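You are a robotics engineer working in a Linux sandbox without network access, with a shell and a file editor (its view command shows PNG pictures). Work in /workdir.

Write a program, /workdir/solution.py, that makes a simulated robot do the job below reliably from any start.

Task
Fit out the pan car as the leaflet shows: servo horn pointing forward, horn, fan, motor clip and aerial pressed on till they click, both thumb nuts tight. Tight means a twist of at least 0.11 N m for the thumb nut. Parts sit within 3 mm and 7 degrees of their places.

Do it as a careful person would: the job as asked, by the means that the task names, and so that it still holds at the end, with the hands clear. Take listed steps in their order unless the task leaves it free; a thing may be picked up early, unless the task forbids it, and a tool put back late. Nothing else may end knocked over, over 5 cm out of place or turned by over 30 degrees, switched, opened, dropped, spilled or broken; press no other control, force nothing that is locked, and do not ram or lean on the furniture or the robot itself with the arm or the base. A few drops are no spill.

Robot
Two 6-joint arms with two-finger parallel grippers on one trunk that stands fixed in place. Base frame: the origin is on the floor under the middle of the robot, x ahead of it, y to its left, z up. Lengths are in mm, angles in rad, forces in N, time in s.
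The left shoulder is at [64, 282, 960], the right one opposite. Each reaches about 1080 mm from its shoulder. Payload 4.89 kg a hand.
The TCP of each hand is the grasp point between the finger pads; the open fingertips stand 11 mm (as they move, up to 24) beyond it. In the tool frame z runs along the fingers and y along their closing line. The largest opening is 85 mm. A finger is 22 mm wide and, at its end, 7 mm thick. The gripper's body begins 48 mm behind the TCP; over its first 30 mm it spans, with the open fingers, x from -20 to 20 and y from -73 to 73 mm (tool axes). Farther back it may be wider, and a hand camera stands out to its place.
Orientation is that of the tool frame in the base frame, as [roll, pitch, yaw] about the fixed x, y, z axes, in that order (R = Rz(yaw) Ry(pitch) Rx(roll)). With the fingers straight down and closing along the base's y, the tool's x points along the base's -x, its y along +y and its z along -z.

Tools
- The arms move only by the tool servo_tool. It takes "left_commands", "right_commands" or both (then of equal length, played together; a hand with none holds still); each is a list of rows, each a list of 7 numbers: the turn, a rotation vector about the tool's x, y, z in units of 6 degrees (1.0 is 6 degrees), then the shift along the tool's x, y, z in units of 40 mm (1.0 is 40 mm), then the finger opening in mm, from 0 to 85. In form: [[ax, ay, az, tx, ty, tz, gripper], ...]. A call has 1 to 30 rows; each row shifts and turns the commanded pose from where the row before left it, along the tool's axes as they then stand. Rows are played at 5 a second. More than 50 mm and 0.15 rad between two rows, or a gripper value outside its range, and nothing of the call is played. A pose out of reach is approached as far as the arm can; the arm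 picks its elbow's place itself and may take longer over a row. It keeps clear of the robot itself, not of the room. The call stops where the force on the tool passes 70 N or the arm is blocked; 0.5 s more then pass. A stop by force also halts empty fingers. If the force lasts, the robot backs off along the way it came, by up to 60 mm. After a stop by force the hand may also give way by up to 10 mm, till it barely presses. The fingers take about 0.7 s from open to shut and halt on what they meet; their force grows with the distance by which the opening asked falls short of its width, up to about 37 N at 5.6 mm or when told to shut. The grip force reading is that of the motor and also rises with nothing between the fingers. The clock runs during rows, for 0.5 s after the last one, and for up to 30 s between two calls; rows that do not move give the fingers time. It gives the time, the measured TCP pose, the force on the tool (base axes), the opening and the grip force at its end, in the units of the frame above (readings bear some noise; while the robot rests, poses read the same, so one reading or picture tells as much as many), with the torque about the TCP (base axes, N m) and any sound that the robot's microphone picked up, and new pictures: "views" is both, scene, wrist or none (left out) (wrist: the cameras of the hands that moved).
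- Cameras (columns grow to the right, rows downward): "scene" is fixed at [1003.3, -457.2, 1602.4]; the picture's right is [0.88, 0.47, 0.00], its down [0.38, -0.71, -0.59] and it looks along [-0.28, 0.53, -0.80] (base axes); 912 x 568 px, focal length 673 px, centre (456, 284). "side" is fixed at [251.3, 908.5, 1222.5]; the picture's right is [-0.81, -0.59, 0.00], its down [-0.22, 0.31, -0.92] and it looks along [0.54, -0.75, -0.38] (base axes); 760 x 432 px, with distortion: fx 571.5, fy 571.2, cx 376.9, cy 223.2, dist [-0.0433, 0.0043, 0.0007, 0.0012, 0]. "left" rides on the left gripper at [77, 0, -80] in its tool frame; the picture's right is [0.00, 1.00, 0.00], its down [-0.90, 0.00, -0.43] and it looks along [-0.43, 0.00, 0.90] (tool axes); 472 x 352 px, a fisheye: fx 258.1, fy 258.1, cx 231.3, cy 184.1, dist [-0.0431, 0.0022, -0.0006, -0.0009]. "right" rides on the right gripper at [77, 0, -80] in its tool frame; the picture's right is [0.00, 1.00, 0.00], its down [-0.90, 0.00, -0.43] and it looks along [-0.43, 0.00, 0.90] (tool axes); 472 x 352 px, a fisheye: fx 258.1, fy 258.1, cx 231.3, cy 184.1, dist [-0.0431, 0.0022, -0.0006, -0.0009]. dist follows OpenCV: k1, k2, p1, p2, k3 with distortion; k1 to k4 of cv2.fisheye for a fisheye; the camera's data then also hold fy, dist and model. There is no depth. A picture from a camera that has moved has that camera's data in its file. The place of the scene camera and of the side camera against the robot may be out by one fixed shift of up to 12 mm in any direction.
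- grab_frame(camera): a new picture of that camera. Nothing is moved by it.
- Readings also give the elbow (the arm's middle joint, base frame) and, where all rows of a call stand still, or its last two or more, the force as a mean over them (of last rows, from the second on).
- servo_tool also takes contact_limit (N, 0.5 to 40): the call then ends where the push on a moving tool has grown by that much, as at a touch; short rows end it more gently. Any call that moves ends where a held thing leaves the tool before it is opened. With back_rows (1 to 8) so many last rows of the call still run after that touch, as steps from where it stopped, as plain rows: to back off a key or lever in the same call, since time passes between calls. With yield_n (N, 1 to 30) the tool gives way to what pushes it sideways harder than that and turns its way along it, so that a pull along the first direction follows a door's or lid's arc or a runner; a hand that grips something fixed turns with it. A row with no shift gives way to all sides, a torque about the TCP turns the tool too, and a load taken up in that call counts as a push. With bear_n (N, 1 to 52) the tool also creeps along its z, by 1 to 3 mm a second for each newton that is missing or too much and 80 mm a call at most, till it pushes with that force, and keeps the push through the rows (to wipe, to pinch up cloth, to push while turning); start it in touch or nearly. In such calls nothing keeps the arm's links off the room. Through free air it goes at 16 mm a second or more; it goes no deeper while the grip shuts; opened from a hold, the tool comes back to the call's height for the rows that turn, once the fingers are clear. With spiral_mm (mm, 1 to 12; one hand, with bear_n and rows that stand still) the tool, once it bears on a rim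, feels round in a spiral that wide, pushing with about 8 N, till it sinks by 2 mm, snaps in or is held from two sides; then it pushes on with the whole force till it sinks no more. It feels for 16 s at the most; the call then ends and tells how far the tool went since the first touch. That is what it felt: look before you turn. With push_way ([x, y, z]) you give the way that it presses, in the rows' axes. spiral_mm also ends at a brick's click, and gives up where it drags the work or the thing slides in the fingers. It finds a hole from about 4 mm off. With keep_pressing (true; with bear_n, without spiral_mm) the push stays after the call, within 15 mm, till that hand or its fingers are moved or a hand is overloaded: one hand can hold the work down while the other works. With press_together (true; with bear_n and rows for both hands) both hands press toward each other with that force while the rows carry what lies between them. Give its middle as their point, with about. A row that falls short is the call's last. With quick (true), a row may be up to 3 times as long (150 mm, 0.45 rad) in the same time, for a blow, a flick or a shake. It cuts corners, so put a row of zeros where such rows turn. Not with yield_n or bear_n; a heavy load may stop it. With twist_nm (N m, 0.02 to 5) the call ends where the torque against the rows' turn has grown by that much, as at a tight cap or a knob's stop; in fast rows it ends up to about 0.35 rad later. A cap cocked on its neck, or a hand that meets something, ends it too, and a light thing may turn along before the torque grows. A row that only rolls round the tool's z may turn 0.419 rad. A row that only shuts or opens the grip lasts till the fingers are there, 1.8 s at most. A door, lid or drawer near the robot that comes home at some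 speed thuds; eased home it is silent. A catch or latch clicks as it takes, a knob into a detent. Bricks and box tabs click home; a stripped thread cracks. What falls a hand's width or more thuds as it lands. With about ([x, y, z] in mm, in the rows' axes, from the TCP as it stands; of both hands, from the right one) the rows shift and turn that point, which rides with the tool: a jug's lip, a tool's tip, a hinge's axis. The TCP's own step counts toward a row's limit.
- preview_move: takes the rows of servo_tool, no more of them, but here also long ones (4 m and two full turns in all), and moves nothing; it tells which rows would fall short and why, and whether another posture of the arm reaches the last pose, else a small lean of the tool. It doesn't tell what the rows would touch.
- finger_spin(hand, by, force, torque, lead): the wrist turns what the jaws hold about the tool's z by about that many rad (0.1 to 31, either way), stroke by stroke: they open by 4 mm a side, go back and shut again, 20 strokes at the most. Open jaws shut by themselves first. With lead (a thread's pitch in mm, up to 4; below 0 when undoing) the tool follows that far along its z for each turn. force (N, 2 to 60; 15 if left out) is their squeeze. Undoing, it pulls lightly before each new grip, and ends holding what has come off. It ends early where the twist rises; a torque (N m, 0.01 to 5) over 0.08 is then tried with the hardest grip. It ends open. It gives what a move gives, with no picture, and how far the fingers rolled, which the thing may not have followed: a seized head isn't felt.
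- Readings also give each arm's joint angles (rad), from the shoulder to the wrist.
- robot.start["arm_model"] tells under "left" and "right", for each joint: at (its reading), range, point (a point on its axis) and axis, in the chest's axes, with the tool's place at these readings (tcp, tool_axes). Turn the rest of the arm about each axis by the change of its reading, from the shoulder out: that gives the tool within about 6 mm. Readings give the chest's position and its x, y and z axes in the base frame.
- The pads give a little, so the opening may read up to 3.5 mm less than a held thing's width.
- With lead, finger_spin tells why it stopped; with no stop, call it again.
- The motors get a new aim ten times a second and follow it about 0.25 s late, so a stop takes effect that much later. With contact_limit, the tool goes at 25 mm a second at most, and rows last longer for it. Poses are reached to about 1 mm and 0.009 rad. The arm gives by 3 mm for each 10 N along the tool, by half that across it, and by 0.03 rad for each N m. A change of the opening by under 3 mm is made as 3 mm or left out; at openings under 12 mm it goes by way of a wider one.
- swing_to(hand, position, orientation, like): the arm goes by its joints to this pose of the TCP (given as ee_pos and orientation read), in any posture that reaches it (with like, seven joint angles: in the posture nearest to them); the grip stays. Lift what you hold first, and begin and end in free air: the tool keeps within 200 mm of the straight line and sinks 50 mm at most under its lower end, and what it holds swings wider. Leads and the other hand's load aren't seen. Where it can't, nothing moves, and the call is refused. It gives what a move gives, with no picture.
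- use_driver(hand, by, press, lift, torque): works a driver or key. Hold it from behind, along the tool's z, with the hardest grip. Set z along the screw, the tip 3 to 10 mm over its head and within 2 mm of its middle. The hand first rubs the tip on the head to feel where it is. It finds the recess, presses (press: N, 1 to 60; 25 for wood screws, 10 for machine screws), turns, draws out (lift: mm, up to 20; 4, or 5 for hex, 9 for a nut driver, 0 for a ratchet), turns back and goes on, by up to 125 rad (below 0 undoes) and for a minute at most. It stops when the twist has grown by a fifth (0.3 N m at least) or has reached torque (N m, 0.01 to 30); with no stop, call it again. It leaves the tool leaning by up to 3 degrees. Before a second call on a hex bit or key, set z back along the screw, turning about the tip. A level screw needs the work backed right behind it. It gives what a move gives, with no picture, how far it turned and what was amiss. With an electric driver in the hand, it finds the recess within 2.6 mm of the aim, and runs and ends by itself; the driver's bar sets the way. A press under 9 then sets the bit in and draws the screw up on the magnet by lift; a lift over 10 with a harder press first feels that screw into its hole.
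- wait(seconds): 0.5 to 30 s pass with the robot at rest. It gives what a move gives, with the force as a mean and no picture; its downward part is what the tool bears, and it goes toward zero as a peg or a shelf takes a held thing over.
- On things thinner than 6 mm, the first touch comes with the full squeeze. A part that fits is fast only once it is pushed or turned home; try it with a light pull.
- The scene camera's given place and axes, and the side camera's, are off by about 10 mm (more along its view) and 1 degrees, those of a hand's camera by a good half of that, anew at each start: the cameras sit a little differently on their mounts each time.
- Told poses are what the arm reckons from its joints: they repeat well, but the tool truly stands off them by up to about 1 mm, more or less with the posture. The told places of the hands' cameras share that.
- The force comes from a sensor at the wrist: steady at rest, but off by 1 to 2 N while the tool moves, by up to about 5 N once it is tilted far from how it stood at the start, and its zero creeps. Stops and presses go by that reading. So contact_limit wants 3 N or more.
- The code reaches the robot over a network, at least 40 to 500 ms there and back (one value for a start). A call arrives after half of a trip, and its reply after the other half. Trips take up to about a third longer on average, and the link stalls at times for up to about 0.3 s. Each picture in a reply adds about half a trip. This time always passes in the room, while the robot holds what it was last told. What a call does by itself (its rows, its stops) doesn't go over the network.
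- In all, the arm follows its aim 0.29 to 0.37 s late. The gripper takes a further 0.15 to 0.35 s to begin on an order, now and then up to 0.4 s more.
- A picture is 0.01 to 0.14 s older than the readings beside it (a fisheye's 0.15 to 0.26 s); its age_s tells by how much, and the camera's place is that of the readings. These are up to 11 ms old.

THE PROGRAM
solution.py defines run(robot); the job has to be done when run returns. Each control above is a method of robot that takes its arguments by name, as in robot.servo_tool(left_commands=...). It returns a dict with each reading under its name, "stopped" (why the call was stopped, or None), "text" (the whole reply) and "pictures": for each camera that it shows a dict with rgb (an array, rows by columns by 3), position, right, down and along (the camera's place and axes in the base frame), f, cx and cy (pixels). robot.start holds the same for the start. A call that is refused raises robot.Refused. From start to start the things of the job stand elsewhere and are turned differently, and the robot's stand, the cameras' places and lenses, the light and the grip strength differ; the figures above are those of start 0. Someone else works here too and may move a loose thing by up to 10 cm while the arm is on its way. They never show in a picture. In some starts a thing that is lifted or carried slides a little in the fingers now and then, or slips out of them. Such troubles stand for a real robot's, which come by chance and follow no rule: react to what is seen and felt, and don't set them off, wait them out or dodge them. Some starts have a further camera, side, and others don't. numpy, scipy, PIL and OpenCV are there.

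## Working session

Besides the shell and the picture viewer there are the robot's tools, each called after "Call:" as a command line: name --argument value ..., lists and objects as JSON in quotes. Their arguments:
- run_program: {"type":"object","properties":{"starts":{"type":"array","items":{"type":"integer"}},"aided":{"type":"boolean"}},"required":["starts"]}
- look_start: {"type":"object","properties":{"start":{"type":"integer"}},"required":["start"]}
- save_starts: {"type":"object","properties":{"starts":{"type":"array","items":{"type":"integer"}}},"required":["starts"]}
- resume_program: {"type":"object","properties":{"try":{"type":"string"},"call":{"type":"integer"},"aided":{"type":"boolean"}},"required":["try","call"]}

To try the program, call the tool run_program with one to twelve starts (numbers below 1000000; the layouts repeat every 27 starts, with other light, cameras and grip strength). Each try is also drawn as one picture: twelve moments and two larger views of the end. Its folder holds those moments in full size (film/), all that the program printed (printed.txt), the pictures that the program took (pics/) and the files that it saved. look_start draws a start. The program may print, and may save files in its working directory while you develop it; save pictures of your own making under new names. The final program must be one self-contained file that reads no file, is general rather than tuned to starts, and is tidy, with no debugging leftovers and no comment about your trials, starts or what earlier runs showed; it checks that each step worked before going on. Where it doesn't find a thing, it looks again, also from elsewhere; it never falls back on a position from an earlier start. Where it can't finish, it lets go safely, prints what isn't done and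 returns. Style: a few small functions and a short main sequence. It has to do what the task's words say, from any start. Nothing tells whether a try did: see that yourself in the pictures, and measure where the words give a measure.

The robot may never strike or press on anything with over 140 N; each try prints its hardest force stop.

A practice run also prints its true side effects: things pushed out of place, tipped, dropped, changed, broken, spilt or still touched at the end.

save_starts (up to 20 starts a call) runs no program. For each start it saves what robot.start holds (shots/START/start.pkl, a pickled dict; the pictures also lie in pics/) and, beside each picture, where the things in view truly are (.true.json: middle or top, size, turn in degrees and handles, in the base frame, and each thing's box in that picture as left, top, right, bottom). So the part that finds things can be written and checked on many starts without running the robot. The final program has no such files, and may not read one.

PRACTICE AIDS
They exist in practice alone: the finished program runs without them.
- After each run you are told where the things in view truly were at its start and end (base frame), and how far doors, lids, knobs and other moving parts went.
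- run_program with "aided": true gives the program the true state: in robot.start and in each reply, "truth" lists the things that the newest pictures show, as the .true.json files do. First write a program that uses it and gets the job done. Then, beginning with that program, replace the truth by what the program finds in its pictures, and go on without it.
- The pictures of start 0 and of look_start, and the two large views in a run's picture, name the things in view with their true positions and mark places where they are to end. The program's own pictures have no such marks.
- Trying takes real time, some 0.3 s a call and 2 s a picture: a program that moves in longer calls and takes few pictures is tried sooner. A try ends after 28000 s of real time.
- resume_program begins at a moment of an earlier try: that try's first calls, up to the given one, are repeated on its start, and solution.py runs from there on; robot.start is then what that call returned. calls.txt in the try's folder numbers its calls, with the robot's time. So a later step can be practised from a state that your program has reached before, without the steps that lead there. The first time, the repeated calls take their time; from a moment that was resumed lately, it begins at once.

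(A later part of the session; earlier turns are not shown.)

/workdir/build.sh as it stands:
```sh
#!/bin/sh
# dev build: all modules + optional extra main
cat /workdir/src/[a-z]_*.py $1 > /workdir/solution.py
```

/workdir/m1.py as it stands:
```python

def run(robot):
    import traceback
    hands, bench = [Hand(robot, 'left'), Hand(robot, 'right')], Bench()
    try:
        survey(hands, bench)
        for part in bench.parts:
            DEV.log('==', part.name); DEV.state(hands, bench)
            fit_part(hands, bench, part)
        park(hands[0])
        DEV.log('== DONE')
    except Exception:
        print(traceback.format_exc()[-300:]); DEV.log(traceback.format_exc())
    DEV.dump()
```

```bash
cd /workdir; cat src/f_bench.py src/g_plan.py
```

```text
# ---------------------------------------------------------------- what is known of the table

class Bench:
    """The car, its parts and the things that only stand in the way."""

    def __init__(self):
        self.chassis, self.car, self.parts, self.bystanders = Shape(chassis(), 2), None, parts_list(), []
        self.edge, self.home, self.car_lost = None, None, True

    def seat(self, part):
        return self.car @ shift(*part.seat)

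    def twin(self, part, T):
        """Of the ways in which the part can sit on the car, the one nearest to T (in the car's frame)."""
        return min(part.twins(shift(*part.seat)), key=lambda twin: gap(self.car @ twin, T)[1])

    def holds(self, part):
        """Whether the part was last seen in its seat; till it is fastened it may stand proud and lean."""
        error = inverse(self.car @ self.twin(part, part.pose)) @ part.pose
        sunk = error[:3, 3] - (0, 0, np.clip(error[2, 3], 0, part.proud * part.loose))
        turned = spin_of(error) * (1, 1, part.symmetry <= 4) / ((15, 15, 4) if part.loose else 6.5)
        return np.linalg.norm(sunk) < 2.8 and np.linalg.norm(turned) < 1

    def things(self, but=None):
        """Shape and pose of everything whose place is known."""
        parts = [(part.shape, self.seat(part) if part.fitted else part.pose) for part in self.parts if part is not but]
        return [(shape, T) for shape, T in self.bystanders + [(self.chassis, self.car)] + parts if T is not None]

    def whole_car(self, spacing=0):
        mounted = [(rings + part.seat, colour) for part in self.parts if part.fitted for rings, colour in part.shape.solids]
        return Shape(self.chassis.solids + mounted, spacing)

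    def find_car(self, chart):
        car = self.whole_car(2)
        places = chart.search(car, [turn(z=yaw) for yaw in range(0, 360, 8)]) + [self.car] * (self.car is not None)
        best = max((settle(chart.best_view(car, T), car, T) for T in places), key=lambda sighting: sighting.score)
        self.car, self.car_lost = best.pose, False
        DEV.log(' car', best.score, DEV.rv(self.car))  #D

    def find_bystanders(self, chart):
        self.bystanders = [(Shape(leaflet(), 0), chart.bright_edge(420, range(-30, 31)))]
        for shape, yaws in ((Shape(shell(), 0), range(0, 180, 4)), (Shape(wooden_rest(), 0), range(0, 90, 15))):
            self.bystanders += [(shape, T) for T in chart.search(shape, [turn(z=yaw) for yaw in yaws], least=0.4)[:1]]

    def sightings(self, chart, part, former):
        """How the part might lie: as it did, on the free table and, if it was shaken, on the car."""
        def sight_at(T):
            return settle(chart.best_view(part.shape, T), part.shape, T, others, ground if part.height(T) > 2 else None)

        def landed(T):
            eye, middle = chart.best_view(part.shape, T).eye[:3, 3], apply(T, part.shape.middle)
            path = [shift(*height * (eye - middle) / (eye - middle)[2]) @ T for height in range(0, 60, 2)]
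            return path[np.argmax(relief.room(np.array(path), np.float32(part.shape.points), 1) > -4)]

        others, ground = self.things(but=part), (self.whole_car(), self.car)
        credit, rests = (chart.places[..., 0] > 595) * part.credit(chart.places), part.rests(12, part.shaken)
        found = [sight_at(T) for T in former + chart.search(part.shape, rests, credit * ~chart.footprints(others, 2))]
        if part.shaken and max(sighting.score for sighting in found) < 0.42:
            relief = Relief(others)
            found += [sight_at(landed(T)) for T in chart.search(part.shape, rests, credit * chart.footprints([ground], 8))]
        if part.shaken and (180, 0) in part.stances:
            found.append(sight_at(max(found, key=lambda sighting: sighting.score).pose @ shift(z=part.shape.high[2]) @ turn(x=180)))
        return found

    def find_part(self, chart, part):
        """Takes the likeliest sighting of a part as its pose, and returns that sighting's score."""
        def place(T):
            return apply(T, part.shape.middle)[:2]

        def merit(sighting):
            expected = any(np.linalg.norm(place(sighting.pose) - place(T)) < 10 for T in former)
            return (sighting.score + 0.1 * expected) * part.credit(place(sighting.pose))

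        def proof(sighting):
            return sighting.proof + 8 * any(gap(sighting.pose, twin)[1] < 45 for T in former for twin in part.twins(T))

        former = [] if part.pose is None else [part.pose]
        found = self.sightings(chart, part, former)
        best = max(found, key=merit)
        if part.shaken:
            best = max((rival for rival in found if rival.score >= 0.75 * best.score
                        and np.linalg.norm(place(rival.pose) - place(best.pose)) < 10), key=proof)
        part.pose = best.pose
        DEV.log(' find', part.name, np.array([f.score for f in found]), np.array([f.pose[2, 2] for f in found]).round(), np.array([f.proof for f in found]).round() if part.shaken else '', DEV.rv(part.pose))  #D
        return best.score

# ---------------------------------------------------------------- choosing grasps and ways

HOVER = 45


class Relief:
    """The heights of things over the table, for telling where a hand has room."""
    CORNER = np.array([400, -700], np.float32)

    def __init__(self, things):
        self.heights = np.zeros((1800, 1100), np.uint8)
        solids = [apply(T, rings).reshape(-1, 3) - (*self.CORNER, TABLE) for shape, T in things for rings, _ in shape.solids]
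        for corners in sorted(solids, key=lambda corners: corners[:, 2].max()):
            outline = cv2.convexHull(np.int32(16 * corners[:, :2]))
            cv2.fillConvexPoly(self.heights, outline, min(round(corners[:, 2].max()), 255), shift=4)
        self.grown = {margin: cv2.dilate(self.heights, disc(margin)) for margin in (1, 3, 9)}

    def room(self, poses, points, margin):
        """For each pose, how far the lowest of its points stays above whatever is within margin of it."""
        x, y, z = np.moveaxis(np.float32(poses[:, :3, :3]) @ points.T + np.float32(poses[:, :3, 3:]), 1, 0)
        rows, columns = np.int32(y - self.CORNER[1] + 0.5), np.int32(x - self.CORNER[0] + 0.5)
        return (z - self.grown[margin].take(rows * self.heights.shape[1] + columns, mode='clip')).min(1) - TABLE

    def free_spots(self, low, high, radius):
        """The roomiest place near the robot in each strip of a stretch of the table."""
        (left, bottom), (right, top) = np.int32(np.subtract([low, high], self.CORNER))
        free = cv2.distanceTransform(np.uint8((self.heights == 0) & (np.arange(self.heights.shape[1]) > left)), cv2.DIST_L2, 5)
        for row in range(bottom, top - 100, 100):
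            strip = np.minimum(free[row:row + 100, left:right], radius + 70) - np.arange(right - left) / 20
            y, x = np.unravel_index(strip.argmax(), strip.shape)
            if free[row + y, left + x] > radius + 8:
                yield self.CORNER + (left + x, row + y)


def effort(hand, part, T, relief, hover=HOVER, slack=10, fuss=1.0, skews=(0,)):
    """For each grasp: how hard it is to hold the part so at T (infinite if it can't be done), and the part's pose then.

    With a skew the fingers come down at an angle to the part and turn it on the table as they shut.
    """
    costs, stands = [], []
    for twin, skew in itertools.product(part.twins(T), skews):
        centres, widths = apply(twin, [grasp.centre for grasp in part.grasps]), np.array([grasp.width for grasp in part.grasps])
        stand = np.repeat([turn(z=skew) @ twin], len(centres), axis=0)
        stand[:, :3, 3] += centres - apply(turn(z=skew), centres)
        poses = stand @ np.array([grasp.pose for grasp in part.grasps])
        able = (tilt(poses) < 62) & hand.reaches(poses) & hand.reaches(raised(poses, hover))
        able &= gape(widths, skew) + slack < 88
        cost = fuss * (tilt(poses) / 50) ** 2 + abs(hand.posture(poses)[1]) / 1000 + 3 * bool(skew) + abs(skew) / 10
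        for width in set(widths[able]):
            (fingers, bulk), tried = hand_points(width, gape(width, skew) + slack), widths == width
            able[able & tried] = relief.room(poses[able & tried], fingers, 1) > 1.2
            able[able & tried] = relief.room(poses[able & tried], bulk, 3) > 3
            cost[able & tried] += 6 * (relief.room(poses[able & tried], bulk, 9) < 4)
        if skew:
            able[able] = relief.room(stand[able], np.float32(part.shape.points), 1) > -1
        costs.append(np.where(able, cost, np.inf))
        stands.append(stand)
    return np.min(costs, 0), np.array(stands)[np.argmin(costs, 0), np.arange(len(part.grasps))]


def plan(hands, bench, part):
    """The next carry: its hand, its grasp and the part's poses at both ends; None if no grasp reaches the part.

    The left hand seats every part; one that it can't take well from where it lies goes by way of the table.
    """
    relief, holds = Relief(bench.things(but=part)), np.array([grasp.cost for grasp in part.grasps])
    skews = [0] if part.is_round(part.pose) else range(-60, 61, 10)
    takes, sources = map(np.array, zip(*(effort(hand, part, part.pose, relief, skews=skews) for hand in hands)))
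    to_go, goals = np.full(takes.shape, np.inf), np.zeros(sources.shape)
    seat = raised(bench.seat(part), 3 * (part.fastening == 'screw'))
    to_go[0], goals[0] = effort(hands[0], part, seat, relief, part.entry + 12, 1, part.fuss)
    to_go[0, holds > MAKESHIFT] = np.inf
    if (takes + holds + to_go).min() > 1 + (holds + to_go).min():
        rests = part.rests(30, tumbled=abs(part.pose[2, 2] - part.rests(30)[0][2, 2]) > 0.5)
        radius = max(np.linalg.norm(apply(rest, part.shape.corners)[:, :2], axis=1).max() for rest in rests)
        spots = relief.free_spots((bench.edge - 10, -250), (860, 560), radius)
        stops = [shift(*spot, TABLE) @ rest for spot in spots for rest in rests]
        efforts = [[effort(hand, part, T, relief, HOVER + 15, 14) for hand in hands] for T in stops]
        for _, T, both in ((_, T, both) for _ in range(3) for T, both in zip(stops, efforts)):
            there, twins = map(np.array, zip(*both))
            through = there + 1 + np.linalg.norm((T - part.pose)[:3, 3]) / 3000 + (there + holds + to_go).min()
            goals[through < to_go] = twins[through < to_go]
            to_go = np.minimum(to_go, through)
    total = takes + holds + to_go
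    if total.min() == np.inf:
        return None
    side, index = np.unravel_index(total.argmin(), total.shape)
    DEV.log('  plan', part.name, total.min(), hands[side].side, 'tilts', tilt(sources[side, index] @ part.grasps[index].pose), tilt(goals[side, index] @ part.grasps[index].pose), 'grasp', part.grasps[index].pose[:3, 3], 'to', goals[side, index][:3, 3])  #D
    return hands[side], part.grasps[index], sources[side, index], goals[side, index]


def pushes(hand, part, relief, whole, way, distance):
    """The tool poses from which the shut fingers can push a part that far along the way."""
    fingers, bulk = hand_points(0, 0)
    inward = np.cross((0, 0, 1), unit(np.r_[hand.base[:2] - part.middle()[:2], 0]))
    for lean, yaw in itertools.product(range(0, 50, 10), range(0, 360, 90)):
        axes = turn(*lean * inward) @ turn(z=np.degrees(np.arctan2(way[1], way[0])) + yaw) @ DOWN @ shift(z=-fingertip(0))
        level = shift(*part.middle()[:2], TABLE + 2 - apply(axes, fingers)[:, 2].min()) @ axes
        starts = np.array([shift(*-back * way) @ level for back in range(12, 90, 3)])
        for start in starts[whole.room(starts, fingers, 3) > 1][:1]:
            path = np.array([shift(*step * way) @ start for step in np.linspace(0, distance + 4, 8)])
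            if (hand.reaches(np.r_[path, raised(path, HOVER)]).all() and relief.room(path, fingers, 1).min() > 1
                    and relief.room(path, bulk, 3).min() > 3):
                yield start


def plan_nudge(hands, bench, part):
    """A push that brings a part to where it can be grasped: its hand, the tool's first pose and the shift."""
    relief, whole, options = Relief(bench.things(but=part)), Relief(bench.things()), []
    for angle, distance in itertools.product(range(0, 360, 20), (25, 50, 80)):
        way = turn(z=angle)[:3, 0]
        path = np.array([shift(*step * way) @ part.pose for step in np.linspace(8, distance, 8)])
        if relief.room(path, np.float32(part.shape.points), 1).min() > -1 and path[-1][0, 3] > bench.edge + 20:
            ease = min(effort(hand, part, path[-1], relief, slack=22, skews=(-20, 0, 20))[0].min() for hand in hands)
            options += [(ease + distance / 50 + tilt(start) / 30, hand, start, distance * way)
                        for hand in hands if ease < np.inf for start in pushes(hand, part, relief, whole, way, distance)]
    if not options:
        raise Trouble('no grasp reaches it')
    DEV.log('  nudge', len(options), min(options, key=first)[0], min(options, key=first)[3], tilt(min(options, key=first)[2]))  #D
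    return min(options, key=first)[1:]


def nearer(hand, bench, part):
    """The closest place to which the car can slide so that the hand stands upright over the part's seat."""
    loose = Relief(bench.bystanders + [(other.shape, other.pose) for other in bench.parts if not other.fitted])
    outline = np.float32(bench.chassis.points * (1, 1, 0))
    for distance, angle in itertools.product(range(0, 140, 5), sorted(range(-80, 81, 10), key=abs)):
        step = apply(turn(z=angle), np.r_[distance * unit(hand.base[:2] - bench.seat(part)[:2, 3]), 0])
        if hand.posture(shift(*step) @ raised(bench.seat(part), 60) @ DOWN)[0] < STRETCH - 5 * bool(distance):
            path = np.array([shift(*share * step) @ bench.car for share in np.linspace(0, 1, 12)])
            if not distance or loose.room(path[1:], outline, 9).min() > -3:
                return path[-1]
    raise Trouble('there is no room to bring the car within reach')


def route(hand, bench, goal):
    """The poses over the hand and over the goal between which it passes, with its load, above all things."""
    relief, (fingers, bulk) = Relief(bench.things(but=hand.load)), hand_points(0, 85)
    load = apply(hand.hold, hand.load.shape.points[::4]) if hand.load else fingers[:0]
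    points, ends = np.float32(np.r_[fingers[::3], bulk, load]), (hand.pose, goal)
    for level in np.arange(min(T[2, 3] for T in ends), 1150, 15):
        start, end = (hand.drawn_in(raised(T, max(level - T[2, 3], 0))) for T in ends)
        steps = np.array([start] + hand.way(start, end))
        if relief.room(np.r_[steps, (steps[1:] + steps[:-1]) / 2], points, 9).min() > 12:
            break
    return start, end
```

```bash
cd /workdir; cat src/h_work.py src/z_dev.py
```

```text
# ---------------------------------------------------------------- looking

FOUND = 0.3


def travel(hand, bench, goal, opening=None, look=False):
    """Goes to the goal over whatever is in between; the fingers change their opening once they are clear."""
    start, end = route(hand, bench, goal)
    if opening not in (None, hand.opening):
        hand.move(start)
        hand.opening = opening
    hand.move(start, end, goal, look=look)


def look_from(hand, bench, goal):
    """The view from the goal, or from as far above it as the wide open fingers need."""
    relief, points = Relief(bench.things()), np.concatenate(hand_points(0, 85))
    while relief.room(hand.drawn_in(goal)[None], points, 9)[0] < 4:
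        goal = raised(goal, 5)
    travel(hand, bench, hand.drawn_in(goal), 85, look=True)
    return hand.view()


def park(hand):
    home = shift(560, 520 * hand.sign, 1000) @ DOWN
    if gap(hand.pose, home)[0] > 5:
        hand.move(hand.drawn_in(raised(hand.pose, max(920 - hand.pose[2, 3], 0))), home)


def survey(hands, bench):
    """Looks over the whole table with both hand cameras and finds the car and the loose parts."""
    views = []
    for hand, lanes in zip(hands[::-1], ((-260, -60), (120, 320, 520, 700))):
        park(hands[hand.sign > 0])
        seen, hand.opening = [], 85
        for T in ([shift(760, y, 950) @ turn(y=5) for y in lanes] + [shift(930, y, 930) @ turn(y=-15) for y in lanes[::-1]]):
            hand.move(T @ DOWN, look=True)
            seen.append(hand.view())
        if not hand.calibrated:
            hand.calibrate(seen)
        views += seen
        [DEV.keep('survey', v) for v in seen]  #D
    coarse, fine = Chart(views, (590, -420), (1240, 860), 4), Chart(views, (590, -420), (1200, 800), 2)
    bench.find_bystanders(coarse)
    bench.find_car(coarse)
    for part in sorted(bench.parts, key=lambda part: (part.name == 'foam bumper', -np.ptp(part.shape.corners))):
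        if not part.fitted and bench.find_part(fine, part) < FOUND and not part.shaken:
            part.shaken = True
            bench.find_part(fine, part)
    bench.edge = bench.edge or min(part.middle()[0] for part in bench.parts)


def find_again(hands, bench, part):
    """Looks for a part from above where it last was, in its seat too, and failing that over the whole table."""
    middle = part.middle()[:2]
    hand = min(hands, key=lambda hand: np.linalg.norm(hand.base[:2] - middle) + 60 * (hand.sign < 0))
    park(hands[hand.sign > 0])
    view = look_from(hand, bench, shift(*middle, 900) @ turn(y=5) @ DOWN)
    if bench.car_lost:
        return survey(hands, bench)
    if np.linalg.norm((part.pose - bench.seat(part))[:2, 3]) < 30:
        with suppress(Trouble):
            return measure_seated(bench, part, view)
    chart = Chart([view], middle - 150, middle + 150, 1.6)
    neighbours = [other for other in bench.parts if not other.fitted and 0 < np.linalg.norm(other.middle()[:2] - middle) < 90]
    score = bench.find_part(chart, part)
    DEV.show('again', view, [(part.shape, part.pose)], (*middle, TABLE), 160, 600)  #D
    if score < 0.42:
        part.blanks.append(middle)
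    if score < 0.42 or any(bench.find_part(chart, other) < FOUND for other in neighbours):
        survey(hands, bench)


def measure_car(bench, view, spread):
    others = [(part.shape, bench.seat(part)) for part in bench.parts if part.fitted]
    T, met = fit(bench.chassis, bench.car, view, spread, others=others)
    DEV.log('  car', met, DEV.rv(inverse(bench.car) @ T))  #D
    DEV.show('car', view, [(bench.chassis, T)] + others, (view.eye @ shift(z=150))[:3, 3], 90)  #D
    if met < 0.21:
        bench.car_lost = True
        raise Trouble('the car is not where it was')
    bench.car = T


def measure_hold(hand, view, T, spread):
    """Measures how the load, which is close to T, sits in the fingers; returns the share of its edges that show.

    The spread is given level along the pads, across them and upwards.
    """
    along = unit(np.cross(hand.pose[:3, 1], (0, 0, 1)))
    pose, met = fit(hand.held_shape, T, view, spread, np.c_[along, np.cross((0, 0, 1), along), (0, 0, 1)])
    DEV.log('  hold', met, (pose - T)[:3, 3] @ hand.pose[:3, :3], spin_of(inverse(hand.pose) @ pose @ inverse(T) @ hand.pose), DEV.error(hand, pose))  #D
    DEV.show('hold', view, [(hand.held_shape, pose)], apply(pose, hand.load.shape.middle), 12 + np.ptp(hand.load.shape.corners) / 2)  #D
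    hand.hold = inverse(hand.pose) @ pose
    return met


def measure_seated(bench, part, view):
    """Makes sure that the view shows the part in its seat."""
    measure_car(bench, view, (1.5, 1.5, 0.5, 0.1, 0.1, 0.5))
    seat = raised(bench.car @ bench.twin(part, part.pose), part.loose * part.proud / 2)
    spread = (1.5, 1.5, 1.5, 3, 3, 5) if part.loose else (1.5, 1.5, 0.5, 1, 1, 3)
    pose, met = fit(part.shape, seat, view, spread, others=bench.things(but=part))
    DEV.log('  CHECK', part.name, met, DEV.rv(inverse(bench.car @ bench.twin(part, part.pose)) @ pose), agreement(view, part.shape, pose, (bench.whole_car(), bench.car)), 'loose' * part.loose)  #D
    DEV.show('check', view, [(part.shape, pose)] + bench.things(but=part)[3:], apply(pose, part.shape.middle), 15 + np.ptp(part.shape.corners) / 2)  #D
    if met < 0.24:
        part.fall(seat)
    else:
        part.pose = pose
    if not bench.holds(part):
        raise Trouble('it does not show in its seat')


# ---------------------------------------------------------------- handling

def lower(hand, goal, opening):
    """Brings the open fingers straight down to the goal."""
    hand.set_opening(opening)
    hand.move(raised(goal, HOVER - 5), raised(goal, 20))
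    if hand.move(goal, contact_limit=8):
        raise Trouble('the fingers met something')


def grip(hand, width, soft=False):
    hand.gripped = width
    hand.set_opening(0)
    hand.move(look=True)
    if not max(width - (28 if soft else 5.5), 0.6) < hand.width() < width + 2.5:
        raise Trouble('the fingers did not shut on it')


def release(hand, margin, rise):
    hand.load = None
    hand.set_opening(max(hand.gripped + margin, 12))
    hand.move(hand.drawn_in(raised(hand.pose, rise)))


def swivel(hand, part, grasp, T, skew):
    """Turns a part on the table some way towards T, with the open fingers astride it."""
    opening, pivot = gape(grasp.width, skew) + 6, shift(*apply(T, grasp.centre))
    lower(hand, T @ grasp.pose @ shift(z=fingertip(grasp.width) - fingertip(opening)), opening)
    turns = [pivot @ turn(z=angle * np.sign(skew)) @ inverse(pivot) for angle in range(3, 34, 3)]
    hand.play([step @ hand.pose for step in turns], contact_limit=8)
    hand.move(hand.drawn_in(raised(hand.pose, HOVER)))
    part.pose = turns[-2] @ part.pose


def sight(hand, bench, part, goal):
    """Looks at the part from above the goal; returns how it has moved from where it was thought to be."""
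    expected, middle = part.pose, part.middle()
    view = look_from(hand, bench, raised(goal, HOVER))
    score = bench.find_part(Chart([view], middle[:2] - 90, middle[:2] + 90, 1.2), part)
    seen = min(part.twins(part.pose), key=lambda twin: gap(twin, expected)[1])
    DEV.log('  seen', score, DEV.rv(inverse(expected) @ seen), DEV.error(hand, seen, part))  #D
    DEV.show('seen', view, [(part.shape, seen)], middle, 12 + np.ptp(part.shape.corners) / 2)  #D
    if score < FOUND:
        part.pose = expected
        raise Trouble('it is not where it was')
    part.pose = frame(seen[:3, 3], expected[:3, :3]) if part.is_round(seen) and gap(seen, expected)[1] < 90 else seen
    return part.pose @ inverse(expected)


def pick(hand, bench, part, grasp, T):
    """Takes the part, which will stand as T has it once the fingers are shut; returns False if a new plan is needed."""
    skew = min((heading(T @ inverse(twin)) for twin in part.twins(part.pose) if twin[2, :3] @ T[2, :3] > 0.99), key=abs)
    planned, T = T, sight(hand, bench, part, T @ grasp.pose) @ T
    if gap(planned, T)[0] > 8 or gap(planned, T)[1] > 8 or hand.posture(raised(T @ grasp.pose, 20))[0] > STRETCH + 1:
        return False
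    if abs(skew) > 25:
        return swivel(hand, part, grasp, T, skew)
    lower(hand, T @ grasp.pose, gape(grasp.width, skew) + 10)
    grip(hand, grasp.width, part.soft)
    hand.load, part.pose, part.fast, play = part, T, False, 1 + abs(skew) / 10
    hand.held_shape = part.squashed(hand.width()) if part.soft else part.shape
    measure_hold(hand, hand.view(), T, (play, 0.3, 0.01, 0.01, 0.01, 2 * play))
    hand.move(hand.drawn_in(raised(hand.pose, HOVER)))
    return True


def nudge(hands, bench, part):
    """Pushes a part that no grasp reaches over the table, with the shut fingertips."""
    hand, start, step = plan_nudge(hands, bench, part)
    park(hands[hand.sign > 0])
    moved = sight(hand, bench, part, raised(start, 20))
    if gap(moved @ start, start)[0] < 4:
        lower(hand, start, 0)
        hand.move(shift(*step + 4 * unit(step)) @ start, contact_limit=10)
        part.pose = shift(*(hand.pose - start)[:2, 3]) @ part.pose
        hand.move(raised(hand.pose, HOVER))


def set_down(hand, bench, T):
    """Lowers the load till it stands at T, and lets go."""
    goal, hand.load.pose = T @ inverse(hand.hold), T
    travel(hand, bench, raised(goal, 18))
    hand.move(raised(goal, -3), contact_limit=4)
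    release(hand, 9, HOVER)


def insert(hand, bench, twin):
    """Brings the load over its seat, measures both there, and lowers it in."""
    part = hand.load
    travel(hand, bench, raised(bench.car @ twin @ inverse(hand.hold), part.entry + 18), look=True)
    view = hand.view()
    _T, _m = fit(hand.held_shape, hand.pose @ hand.hold, view, (3, 0.1, 3, 0.2, 6, 0.3), hand.pose[:3, :3]); DEV.log('  wide', _m, (_T - hand.pose @ hand.hold)[:3, 3] @ hand.pose[:3, :3], spin_of(inverse(hand.pose) @ _T @ inverse(hand.hold)))  #D
    if measure_hold(hand, view, hand.pose @ hand.hold, (0.1, 0.001, 3, 0.01, 0.3, 0.1)) < 0.1:
        raise Trouble('it sits askew in the fingers')
    view.blockers.append((part.shape, hand.pose @ hand.hold))
    measure_car(bench, view, (2, 2, 0.5, 0.1, 0.1, 0.7))
    goal = bench.car @ twin @ inverse(hand.hold)
    hand.move(raised(goal, part.entry + 8), rest=1)
    if not hand.move(raised(goal, -9), contact_limit=5):
        raise Trouble('nothing bears it')
    DEV.log('  seated', (hand.pose - goal)[:3, 3])  #D
    if (hand.pose - goal)[2, 3] > part.proud:
        hand.bear(8, spiral_mm=3)
        DEV.log('  spiral', (hand.pose - goal)[:3, 3])  #D
    if (hand.pose - goal)[2, 3] > part.proud:
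        raise Trouble('it does not go in')


def press(hand, clicks):
    """Pushes down, harder and harder, till a further click is heard; returns whether one was."""
    for force in (18, 32, 50):
        if hand.clicks == clicks:
            hand.bear(force)
    return hand.clicks > clicks


def poke(hand, bench, part):
    """Presses a part that lies loose in its seat home with the shut fingertips; returns whether it clicked."""
    top, clicks = raised(bench.seat(part), part.shape.high[2]), hand.clicks
    poses = np.array([top @ turn(z=yaw) @ turn(y=180 + lean) @ shift(8 * np.sign(lean), 0, -fingertip(0))
                      for yaw in range(0, 360, 90) for lean in range(-30, 31, 5)])
    goal = min(poses[hand.reaches(raised(poses, 30))], key=lambda T: tilt(T) + abs(hand.posture(T)[1]) / 100)
    travel(hand, bench, raised(goal, 12), 0)
    hand.set_opening(0)
    hand.move(raised(goal, -4), contact_limit=5)
    clicked = press(hand, clicks)
    hand.move(raised(goal, 12))
    return clicked


def screw(hand, bench, part):
    """Runs the nut that sits on its stud down, by its upper end; returns whether it came tight."""
    width = part.grasps[0].width
    goal = shift(*bench.seat(part)[:3, 3]) @ shift(z=8.9 + fingertip(width)) @ DOWN
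    travel(hand, bench, raised(goal, 15), width + 10)
    for _ in range(9):
        hand.set_opening(width + 10)
        hand.align(goal)
        if stopped := hand.spin(by=7.7, force=20, torque=0.15, lead=0.3):
            break
    hand.set_opening(width + 10)
    hand.align(raised(hand.pose, 12))
    return 'torque asked for' in stopped


def seat(hand, bench, T):
    """Puts the load in its seat, turned as T has it, and lets go; what clicks in the grip is pressed home first."""
    part, clicks = hand.load, hand.clicks
    twin = bench.twin(part, T)
    insert(hand, bench, twin)
    part.pose = bench.car @ twin
    part.fast = part.fastening == 'press' and press(hand, clicks)
    release(hand, 4, 12)


def fasten(hand, bench, part):
    """Looks at a part that was put in its seat; if it is still loose, fastens it and looks again."""
    measure_seated(bench, part, look_from(hand, bench, raised(hand.pose, 35)))
    if part.loose:
        part.fast = (screw if part.fastening == 'screw' else poke)(hand, bench, part)
        if not part.fast:
            raise Trouble('it does not get tight' if part.fastening == 'screw' else 'it does not click')
        measure_seated(bench, part, look_from(hand, bench, raised(hand.pose, 35)))
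    part.fitted = True


def slide_car(hand, bench, goal):
    """Takes the car by its battery and slides it over the table."""
    battery = next(part for part in bench.parts if part.name == 'battery')
    costs, stands = effort(hand, battery, bench.seat(battery), Relief(bench.things(but=battery)))
    holds, way = inverse(bench.car) @ stands @ np.array([grasp.pose for grasp in battery.grasps]), (goal - bench.car)[:3, 3]
    costs = np.where(hand.reaches(raised(goal @ holds, HOVER)), costs + [grasp.cost for grasp in battery.grasps], np.inf)
    if costs.min() == np.inf:
        raise Trouble('no grasp reaches the car')
    width = battery.grasps[0].width
    measure_car(bench, look_from(hand, bench, raised(bench.car @ holds[costs.argmin()], HOVER)), (2, 2, 0.5, 0.1, 0.1, 0.7))
    lower(hand, bench.car @ holds[costs.argmin()], width + 10)
    grip(hand, width)
    DEV.log('  slide', way)  #D
    start = hand.pose
    try:
        hand.play([shift(*share * way) @ start for share in np.linspace(0, 1, 2 + int(np.linalg.norm(way) / 6))])
    finally:
        bench.car = shift(*(hand.pose - start)[:2, 3]) @ bench.car
        release(hand, 9, HOVER)
    view = look_from(hand, bench, hand.pose)
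    for spread in ((4, 4, 0.1, 0.1, 0.1, 2), (1.5, 1.5, 0.5, 0.1, 0.1, 0.7)):
        measure_car(bench, view, spread)


def place_car(hands, bench, part):
    """Draws the car near for a nut that is out of reach, and puts it back afterwards."""
    goal = nearer(hands[0], bench, part) if part.fastening == 'screw' else bench.home
    if goal is not None and gap(goal, bench.car)[0] > (1 if part.fastening == 'screw' else 20):
        bench.home = bench.car if bench.home is None else bench.home
        park(hands[1])
        slide_car(hands[0], bench, goal)


def let_go(hand, bench):
    """Puts what the hand holds back where it was taken, and lifts the hand clear."""
    with suppress(Trouble):
        if not hand.load and hand.width() > hand.opening + 1:
            hand.set_opening(max(hand.width(), hand.gripped) + 8)
        hand.move(hand.drawn_in(raised(hand.pose, max(TABLE + 110 - hand.pose[2, 3], 0))))
        if hand.load:
            set_down(hand, bench, hand.load.pose)
    hand.load = None


def carry(hands, bench, part):
    """Takes the part to its seat, or to a better place on the table."""
    if not (planned := plan(hands, bench, part)):
        return nudge(hands, bench, part)
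    hand, grasp, source, goal = planned
    park(hands[hand.sign > 0])
    if not pick(hand, bench, part, grasp, source):
        return
    if gap(goal, bench.seat(part))[0] < 15:
        seat(hand, bench, goal)
    else:
        set_down(hand, bench, goal)


def fit_part(hands, bench, part):
    """Brings the part to its seat and fastens it; after a mishap it finds the part again and goes on from there."""
    for _ in range(16):
        try:
            if bench.holds(part):
                return fasten(hands[0], bench, part)
            if part.fast and gap(part.pose, bench.seat(part))[0] < 8:
                break
            place_car(hands, bench, part)
            carry(hands, bench, part)
        except Trouble as trouble:
            print(f'{part.name}: {trouble}')
            DEV.log('  TROUBLE', part.name, trouble); DEV.troubles += 1  #D
            if DEV.troubles > DEV.most: raise  #D
            for hand in hands:
                let_go(hand, bench)
            find_again(hands, bench, part)
    raise Trouble(f'the {part.name} could not be fitted')

class Dev:
    def __init__(s):
        s.f=None;s.views=[];s.ims=[];s.n=0;s.calls=0;s.truth=None;s.troubles=0;s.most=7
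    def log(s,*a):
        if s.f is None:s.f=open('dev.txt','w')
        np.set_printoptions(suppress=True,linewidth=250,precision=2)
        print(*[round(float(v),2) if isinstance(v,(float,np.floating)) else v for v in a],file=s.f,flush=True)
    def rv(s,T):return np.r_[T[:3,3],np.degrees(Rotation.from_matrix(T[:3,:3]).as_rotvec())]
    def called(s,h,rows,o):
        r=h.reply;s.calls+=1
        extra=[l for l in r['text'].split('\n') if l.strip() and not l.startswith(('t:','left_','right_','chest','left joints allow','right joints allow','truth'))]
        s.log(f'    #{s.calls} t{r["t"]}',h.side[0],len(rows),{k:v for k,v in o.items() if k!='push_way'} or '','at',h.measured()[:3,3].round(1),'err',(h.measured()[:3,3]-h.pose[:3,3]).round(1),'F',h.reading('force').round(1),'w',h.reading('gripper_width'),'STOP' if r['stopped'] else '',' | '.join(extra).replace('the force on the tool changed by as much as was asked','touch')[:600])
    def error(s,h,T,part=None):
        part=part or h.load;tr=h.reply.get('truth')
        if not tr:return ''
        if isinstance(tr,dict):tr=tr.get('things',tr)
        key={'motor':'brushless motor','horn':'horn','servo':'steering servo','battery':'race battery','foam bumper':'foam'}.get(part.name,part.name.replace('left ','').replace('right ',''))
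        c=apply(T,part.shape.middle);c=[np.array(t['centre'])-c for t in tr if key in t['name']]
        if not c:return 'truth: unseen'
        return 'truth off (tool) %s'%(min(c,key=np.linalg.norm)@h.pose[:3,:3]).round(1)
    def keep(s,tag,v,**k):
        s.views.append(dict(tag=tag,picture=v.picture,eye=v.eye,pose=v.blockers[0][1],width=round(2*v.blockers[0][0].solids[0][0][0,0,1]*-1-0.4),**k))
    def show(s,tag,v,items,c,half,n=300):
        s.keep(tag,v,poses=[T for _,T in items])
        c=np.asarray(c,float);d=c-v.eye[:3,3];L=np.linalg.norm(d);d/=L
        r=unit(v.eye[:3,0]-d*(d@v.eye[:3,0]));dn=np.cross(d,r);a=np.linspace(-half,half,n)
        qq=v.project(c+a[None,:,None]*r+a[:,None,None]*dn).astype(np.float32)
        im=cv2.remap(v.rgb[:,:,::-1],qq,None,cv2.INTER_CUBIC);im=(np.clip(im/230.,0,1)**0.7*255).astype(np.uint8)
        for k,(sh,T) in enumerate(items):
            try:e=Edges(v,sh,T,[o for j,o in enumerate(items) if j!=k])
            except Trouble:continue
            D=apply(T,e.points)-v.eye[:3,3];D=D[D@d>1];D=D*(L/(D@d))[:,None]
            for x,y in zip(D@r,D@dn):
                if max(abs(x),abs(y))<half:cv2.circle(im,(int(round((x+half)/2/half*(n-1)*16)),int(round((y+half)/2/half*(n-1)*16))),10,[(0,255,0),(0,255,255)][min(k,1)],-1,cv2.LINE_AA,4)
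        cv2.putText(im,f'{s.n} #{s.calls} {tag}',(3,13),0,0.45,(255,255,0),1,cv2.LINE_AA)
        cv2.imwrite(f'o{s.n:03d}.png',im);s.n+=1
    def state(s,hands,bench):
        import pickle
        pickle.dump(dict(car=bench.car,edge=bench.edge,home=bench.home,by=[T for _,T in bench.bystanders],parts=[(p.pose,p.fitted) for p in bench.parts],hands=[(h.pose,h.mount,h.opening,h.base) for h in hands]),open(f'state{s.calls:03d}.pkl','wb'))
    def restore(s,hands,bench,f):
        import pickle
        d=pickle.load(open(f,'rb'));bench.car=d['car'];bench.edge=d.get('edge',648);bench.home=d.get('home');bench.car_lost=False
        bench.bystanders=[(Shape(m(),0),T) for m,T in zip((leaflet,shell,wooden_rest),d['by'])]
        for p,(T,ft) in zip(bench.parts,d['parts']):p.pose,p.fitted=T,ft
        for h,v in zip(hands,d['hands']):h.pose,h.mount,h.opening,h.base=v;h.calibrated=True
    def dump(s):
        import pickle;pickle.dump(s.views,open('views.pkl','wb'))
DEV=Dev()
```

```bash
cd /workdir; export OMP_NUM_THREADS=1; ./build.sh m1.py; python3 -c "import ast;ast.parse(open('solution.py').read())"; python3 -m pyflakes solution.py 2>/dev/null | head; cat lg.sh sm.sh; ls runs | tail
```

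```text
#!/bin/bash
# lg.sh RUN FROM TO : condensed log
d=$(ls -d runs/*$1* | tail -1)
sed -n "/== $2/,/== ${3:-zzz}/p" $d/dev.txt | grep -v -E "^    #[0-9]+ t[0-9.]+ [lr] [0-9]+  at .* w [0-9.]+ *$" | grep -v -E "contact_limit': 8.* w [0-9.]+ *$" | sed 's/stopped in row . (left hand): touch; the commanded pose now lies on the row.s line, as far along as the tool got//g; s/  */ /g' | cut -c1-${W:-330}
#!/bin/bash
# sm.sh RUN : summary lines only
d=$(ls -d runs/*$1* | tail -1)
sed -n "/== ${2:-trans}/,/== ${3:-zzz}/p" $d/dev.txt | grep -E "${P:-^==|plan|seen|hold|wide|seated|spiral|CHECK|TROUBLE|snap|slide|rolled}" | sed 's/stopped in row . (left hand): touch.*got//g; s/  */ /g; s/truth off (tool)/tr/; s/\[ /[/g; s/-0\. /0 /g; s/\. / /g' | cut -c1-${W:-150}
021_start9
022_start11
022_start12
022_start13
022_start14
022_start17
022_start8
023_start11
024_start11
025_start11
```

Call:
run_program --starts '[11,17,20,21]' --aided true

```text
start 11: the program ran to its end; ended at 1069 s after 328 calls; force stops 0; side effects: none; picture: runs/026_start11/film.png
truly, at the start (base frame, mm): pan car chassis middle [853.0, 269.0, 769.0], turned -94.0 degrees; steering servo middle [738.0, 608.0, 761.0], turned -116.0 degrees; radio receiver middle [692.0, 381.0, 748.0], turned 163.0 degrees; speed controller middle [690.0, 82.0, 752.0], turned -9.0 degrees; lap transponder middle [682.0, 251.0, 747.0], turned -79.0 degrees; short race battery middle [896.0, 9.0, 752.0], turned -36.0 degrees; battery strap middle [995.0, 225.0, 745.0], turned -4.0 degrees; foam bumper middle [897.0, 513.0, 749.0], turned -86.0 degrees; bumper brace middle [666.0, 480.0, 744.0], turned 172.0 degrees; brushless motor middle [840.0, -231.0, 758.0], turned 61.0 degrees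; servo horn middle [849.0, 590.0, 745.0], turned -150.0 degrees; cooling fan middle [807.0, -71.0, 745.0], turned 6.0 degrees; motor clip middle [767.0, -145.0, 747.0], turned 126.0 degrees; aerial mast middle [684.0, 556.0, 782.0], turned -79.0 degrees; thumb nut middle [662.0, -56.0, 746.0], turned 174.0 degrees; thumb nut middle [681.0, 152.0, 746.0], turned 139.0 degrees
truly, at the end (base frame, mm): pan car chassis middle [855.0, 265.0, 769.0], turned -95.0 degrees; steering servo middle [852.0, 338.0, 770.0], turned -95.0 degrees; radio receiver middle [820.0, 293.0, 757.0], turned 85.0 degrees; speed controller middle [891.0, 285.0, 761.0], turned 85.0 degrees; lap transponder middle [866.0, 379.0, 767.0], turned -95.0 degrees; short race battery middle [851.0, 225.0, 762.0], turned -95.0 degrees; battery strap middle [851.0, 224.0, 779.0], turned 85.0 degrees; foam bumper middle [869.0, 426.0, 758.0], turned -95.0 degrees; bumper brace middle [870.0, 420.0, 771.0], turned 85.0 degrees; brushless motor middle [851.0, 157.0, 769.0], turned -95.0 degrees; servo horn middle [863.0, 345.0, 792.0], turned -94.0 degrees; cooling fan middle [891.0, 285.0, 774.0], turned -5.0 degrees; motor clip middle [826.0, 159.0, 780.0], turned 85.0 degrees; aerial mast middle [853.0, 289.0, 794.0], turned -113.0 degrees; thumb nut middle [911.0, 219.0, 784.0], turned -180.0 degrees; thumb nut middle [791.0, 231.0, 784.0], turned 146.0 degrees

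start 17: the program ran to its end; ended at 1004 s after 324 calls; force stops 0; side effects: none; picture: runs/026_start17/film.png
truly, at the start (base frame, mm): pan car chassis middle [895.0, 316.0, 769.0], turned -90.0 degrees; steering servo middle [923.0, 643.0, 761.0], turned -160.0 degrees; radio receiver middle [735.0, 370.0, 748.0], turned 147.0 degrees; speed controller middle [737.0, 271.0, 752.0], turned -169.0 degrees; lap transponder middle [762.0, 565.0, 747.0], turned 56.0 degrees; short race battery middle [966.0, 75.0, 752.0], turned -88.0 degrees; battery strap middle [881.0, -31.0, 745.0], turned 82.0 degrees; foam bumper middle [948.0, 563.0, 749.0], turned -94.0 degrees; bumper brace middle [887.0, 738.0, 744.0], turned 81.0 degrees; brushless motor middle [718.0, 126.0, 758.0], turned 71.0 degrees; servo horn middle [750.0, 476.0, 745.0], turned -88.0 degrees; cooling fan middle [1041.0, 326.0, 745.0], turned -103.0 degrees; motor clip middle [857.0, -141.0, 747.0], turned -175.0 degrees; aerial mast middle [708.0, 468.0, 782.0], turned -65.0 degrees; thumb nut middle [776.0, 43.0, 746.0], turned 72.0 degrees; thumb nut middle [706.0, 29.0, 746.0], turned 58.0 degrees
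truly, at the end (base frame, mm): pan car chassis middle [895.0, 313.0, 769.0], turned -90.0 degrees; steering servo middle [886.0, 384.0, 770.0], turned -90.0 degrees; radio receiver middle [858.0, 337.0, 757.0], turned 90.0 degrees; speed controller middle [930.0, 336.0, 761.0], turned -90.0 degrees; lap transponder middle [896.0, 427.0, 767.0], turned 90.0 degrees; short race battery middle [895.0, 272.0, 762.0], turned -90.0 degrees; battery strap middle [896.0, 272.0, 779.0], turned 90.0 degrees; foam bumper middle [897.0, 474.0, 758.0], turned -91.0 degrees; bumper brace middle [896.0, 468.0, 771.0], turned 90.0 degrees; brushless motor middle [900.0, 204.0, 769.0], turned -90.0 degrees; servo horn middle [896.0, 392.0, 792.0], turned -91.0 degrees; cooling fan middle [930.0, 336.0, 774.0], turned -91.0 degrees; motor clip middle [876.0, 204.0, 780.0], turned 90.0 degrees; aerial mast middle [891.0, 336.0, 794.0], turned -78.0 degrees; thumb nut middle [955.0, 272.0, 784.0], turned 83.0 degrees; thumb nut middle [835.0, 272.0, 784.0], turned 59.0 degrees

start 20: the program ran to its end; ended at 1138 s after 357 calls; force stops 0; side effects: none; picture: runs/026_start20/film.png
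truly, at the start (base frame, mm): pan car chassis middle [845.0, 216.0, 769.0], turned -90.0 degrees; steering servo middle [699.0, 464.0, 761.0], turned -176.0 degrees; radio receiver middle [792.0, 567.0, 748.0], turned -176.0 degrees; speed controller middle [670.0, 131.0, 752.0], turned -16.0 degrees; lap transponder middle [697.0, 58.0, 747.0], turned 88.0 degrees; short race battery middle [992.0, -115.0, 752.0], turned 2.0 degrees; battery strap middle [857.0, -171.0, 745.0], turned -37.0 degrees; foam bumper middle [914.0, 484.0, 749.0], turned -88.0 degrees; bumper brace middle [779.0, 427.0, 744.0], turned -90.0 degrees; brushless motor middle [903.0, -94.0, 758.0], turned -65.0 degrees; servo horn middle [797.0, 622.0, 745.0], turned -108.0 degrees; cooling fan middle [870.0, -23.0, 745.0], turned 130.0 degrees; motor clip middle [739.0, -98.0, 747.0], turned 74.0 degrees; aerial mast middle [859.0, 531.0, 782.0], turned -105.0 degrees; thumb nut middle [949.0, 6.0, 746.0], turned -179.0 degrees; thumb nut middle [718.0, -18.0, 746.0], turned 129.0 degrees
truly, at the end (base frame, mm): pan car chassis middle [845.0, 214.0, 769.0], turned -90.0 degrees; steering servo middle [836.0, 285.0, 770.0], turned -90.0 degrees; radio receiver middle [808.0, 239.0, 757.0], turned 89.0 degrees; speed controller middle [880.0, 237.0, 761.0], turned -90.0 degrees; lap transponder middle [846.0, 329.0, 767.0], turned 89.0 degrees; short race battery middle [845.0, 174.0, 762.0], turned -90.0 degrees; battery strap middle [846.0, 174.0, 779.0], turned -90.0 degrees; foam bumper middle [847.0, 376.0, 758.0], turned -91.0 degrees; bumper brace middle [846.0, 370.0, 771.0], turned -90.0 degrees; brushless motor middle [850.0, 106.0, 769.0], turned -90.0 degrees; servo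 horn middle [846.0, 294.0, 792.0], turned -88.0 degrees; cooling fan middle [880.0, 237.0, 774.0], turned -180.0 degrees; motor clip middle [826.0, 106.0, 780.0], turned 89.0 degrees; aerial mast middle [841.0, 238.0, 794.0], turned -121.0 degrees; thumb nut middle [785.0, 174.0, 784.0], turned -178.0 degrees; thumb nut middle [905.0, 173.0, 784.0], turned 149.0 degrees

start 21: the program ran to its end; ended at 1287 s after 391 calls; force stops 0; side effects: none; picture: runs/026_start21/film.png
truly, at the start (base frame, mm): pan car chassis middle [845.0, 116.0, 769.0], turned -90.0 degrees; steering servo middle [721.0, 466.0, 761.0], turned -5.0 degrees; radio receiver middle [923.0, 409.0, 748.0], turned -54.0 degrees; speed controller middle [666.0, 158.0, 752.0], turned 138.0 degrees; lap transponder middle [692.0, 302.0, 747.0], turned -72.0 degrees; short race battery middle [949.0, -113.0, 752.0], turned -67.0 degrees; battery strap middle [1067.0, -181.0, 745.0], turned 93.0 degrees; foam bumper middle [869.0, 337.0, 749.0], turned -96.0 degrees; bumper brace middle [1000.0, 55.0, 744.0], turned -179.0 degrees; brushless motor middle [838.0, -231.0, 758.0], turned 27.0 degrees; servo horn middle [760.0, 330.0, 745.0], turned 40.0 degrees; cooling fan middle [721.0, -260.0, 745.0], turned 62.0 degrees; motor clip middle [644.0, -90.0, 747.0], turned 128.0 degrees; aerial mast middle [685.0, 370.0, 782.0], turned -84.0 degrees; thumb nut middle [670.0, -253.0, 746.0], turned 23.0 degrees; thumb nut middle [674.0, -304.0, 746.0], turned 9.0 degrees
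truly, at the end (base frame, mm): pan car chassis middle [839.0, 113.0, 769.0], turned -89.0 degrees; steering servo middle [828.0, 185.0, 770.0], turned -89.0 degrees; radio receiver middle [801.0, 135.0, 757.0], turned -89.0 degrees; speed controller middle [873.0, 137.0, 761.0], turned 91.0 degrees; lap transponder middle [837.0, 227.0, 767.0], turned -89.0 degrees; short race battery middle [841.0, 72.0, 762.0], turned -89.0 degrees; battery strap middle [841.0, 72.0, 779.0], turned 92.0 degrees; foam bumper middle [836.0, 274.0, 758.0], turned -89.0 degrees; bumper brace middle [836.0, 269.0, 771.0], turned 92.0 degrees; brushless motor middle [848.0, 5.0, 769.0], turned -89.0 degrees; servo horn middle [838.0, 193.0, 792.0], turned -86.0 degrees; cooling fan middle [873.0, 137.0, 774.0], turned 91.0 degrees; motor clip middle [824.0, 4.0, 780.0], turned 91.0 degrees; aerial mast middle [835.0, 136.0, 794.0], turned -112.0 degrees; thumb nut middle [900.0, 74.0, 784.0], turned 52.0 degrees; thumb nut middle [781.0, 71.0, 784.0], turned 20.0 degrees
```

```bash
cd /workdir; for s in 11 17 20 21; do echo "--- $s"; cat runs/026_start$s/printed.txt | head -20; grep -E "TROUBLE|DONE|Traceback|nudge|slide" runs/026_start$s/dev.txt; W=170 ./sm.sh 026_start$s "motor clip" battery; done
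```

```text
--- 11
== DONE
== motor clip
 plan motor clip 5.8 right tilts 30.0 60.0 grasp [0 -17.91 21.93] to [748 -150 740.]
 seen 0.57 [0.05 0 0.91 0 -0.11 0 ] tr [-0.8 0.5 0.2]
 hold 0.44 [-0.05 -0.36 0.03] [0.42 0 0.72] tr [-0.8 0.7 0.2]
 plan motor clip 0.65 left tilts 0.0 0.33 grasp [0 0 46.49] to [826.23 161.67 767.46]
 seen 0.74 [1.39 -0.68 0 0 0 0.62] tr [0.5 0.2 -0.4]
 hold 0.66 [0.09 -0.04 0 ] [0 0 -0.14] tr [0.4 0.2 -0.5]
 wide 0.59 [1.44 0.03 -2.82] [0.02 0.63 0.06]
 hold 0.37 [0.03 0 0.12] [0 0.03 0 ] tr [-0.7 -0.3 -1.4]
 seated [0 0 2.5]
 #165 t408.6 l 8 {'bear_n': 32} at [826.9 161.5 813.7] err [0.1 0.1 -1.2] F [-8 3 31.5] w 14.1 heard: snap
 CHECK motor clip 0.51 [0.11 0.12 0.21 0.6 0.01 -0.44] 0.75 
== battery
--- 17
== DONE
== motor clip
 plan motor clip 5.51 left tilts 30.0 60.0 grasp [0 -17.91 21.93] to [755 -50 740.]
 seen 0.58 [-0.02 0 0.38 0 -1.74 0 ] tr [0 -0.4 -0.2]
 hold 0.47 [-0.89 -0.16 0.52] [0.06 0 0.11] tr [0.9 -0.2 -0.7]
 plan motor clip 0.38 left tilts 0.0 0.13 grasp [0 0 44.99] to [876.74 205.82 767.24]
 seen 0.76 [-0.98 -0.91 0 0 0 0.12] tr [-0.1 0.4 -0.5]
 hold 0.72 [-0.41 0.08 0 ] [0 0 0.12] tr [0.3 0.3 -0.5]
 wide 0.7 [1.23 -0.07 -2.67] [-0.01 0.13 -0.2 ]
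 hold 0.48 [0.02 0 0.01] [0 0.01 -0.01] tr [0 0.1 -0.1]
 seated [0 0 1.65]
 #172 t402.4 l 8 {'bear_n': 18} at [876.5 206.2 811.9] err [0 0.1 -1.6] F [-4 1.3 17 ] w 14.0 heard: snap
 CHECK motor clip 0.5 [0.2 -0.13 0.27 0.1 0.03 0.24] 0.75 
== battery
--- 20
== DONE
== motor clip
 plan motor clip 5.8 right tilts 30.0 60.0 grasp [0 -17.91 21.93] to [753 -137 740.]
 seen 0.66 [1.17 0 -0.64 0 -0.32 0 ] tr [1.3 1 -1 ]
 hold 0.65 [-0.28 0.17 0.16] [-0.18 0 -0.31] tr [0.7 1.2 -0.6]
 plan motor clip 0.64 left tilts 0.0 0.14 grasp [0 0 46.49] to [826.73 106.46 766.73]
 seen 0.75 [0.27 -0.7 0 0 0 0.1 ] tr [-0.6 0.2 -0.5]
 hold 0.68 [0.11 -0.03 0 ] [0 0 -0.81] tr [-0.7 0.2 -0.5]
 wide 0.65 [0.98 -0.04 -2.1 ] [0.02 -0.46 -0.08]
 hold 0.45 [0.02 0 -0.06] [0 0.01 -0.02] tr [0.3 -0.7 0.5]
 seated [0 0 2.55]
 #167 t410.7 l 8 {'bear_n': 32} at [827.2 106.5 814.5] err [0 0.2 -1 ] F [-8 3.5 32.5] w 13.9 heard: snap
 CHECK motor clip 0.52 [0.09 -0.12 0.16 0.28 0.07 -1.1 ] 0.75 
== battery
--- 21
== DONE
== motor clip
 plan motor clip 8.47 left tilts 0.0 0.0 grasp [0 -18.68 6.4 ] to [708.55 -150 746.8 ]
 seen 0.61 [0.74 0 0.53 0 0.11 0 ] tr [-0.8 0.1 -0.2]
 hold 0.5 [0.22 -0.08 0 ] [0 0 0.34] tr [-1.1 0.1 -0.2]
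 plan motor clip 5.64 right tilts 30.0 60.0 grasp [0 -17.91 21.93] to [696 -150 740.]
 seen 0.63 [-1.1 0 -0.77 0 -1.25 0 ] tr [1.4 0.4 -1.1]
 hold 0.37 [-0.62 0.03 0.36] [-0.07 0 -0.12] tr [2.1 0.4 -1.4]
 plan motor clip 0.63 left tilts 0.0 0.15 grasp [0 0 46.49] to [827.25 7.03 767.47]
 seen 0.74 [1.39 0.12 0 0 0 0.15] tr [1.4 -0.1 -0.4]
 hold 0.65 [-0.02 -0.26 0 ] [0 0 -0.7] tr [1.1 -1.2 -0.4]
 wide 0.52 [1.29 -0.1 -2.25] [-0.02 1.9 -0.2 ]
 hold 0.42 [0.02 0 -0.22] [0 0.01 0 ] tr [-0.3 -0.4 0.3]
 seated [0 0 1.79]
 #176 t463.1 l 8 {'bear_n': 32} at [826.5 7.2 814 ] err [-0.3 0.4 -1.1] F [-7.5 3.6 31.4] w 14.0 heard: snap
 CHECK motor clip 0.55 [0.32 -0.29 0.28 0.16 0 -0.39] 0.75 
== battery
```

```bash
cd /workdir; cp -r src bak/src_026; ls runs/026_start11 | head -20; ls runs/026_start11/film
```

```text
calls.txt
dev.txt
film
film.png
o000.png
o001.png
o002.png
o003.png
o004.png
o005.png
o006.png
o007.png
o008.png
o009.png
o010.png
o011.png
o012.png
o013.png
o014.png
o015.png
00_0s.png
01_25s.png
02_93s.png
03_123s.png
04_154s.png
05_228s.png
06_293s.png
07_409s.png
08_521s.png
09_661s.png
10_1006s.png
11_1069s.png
```

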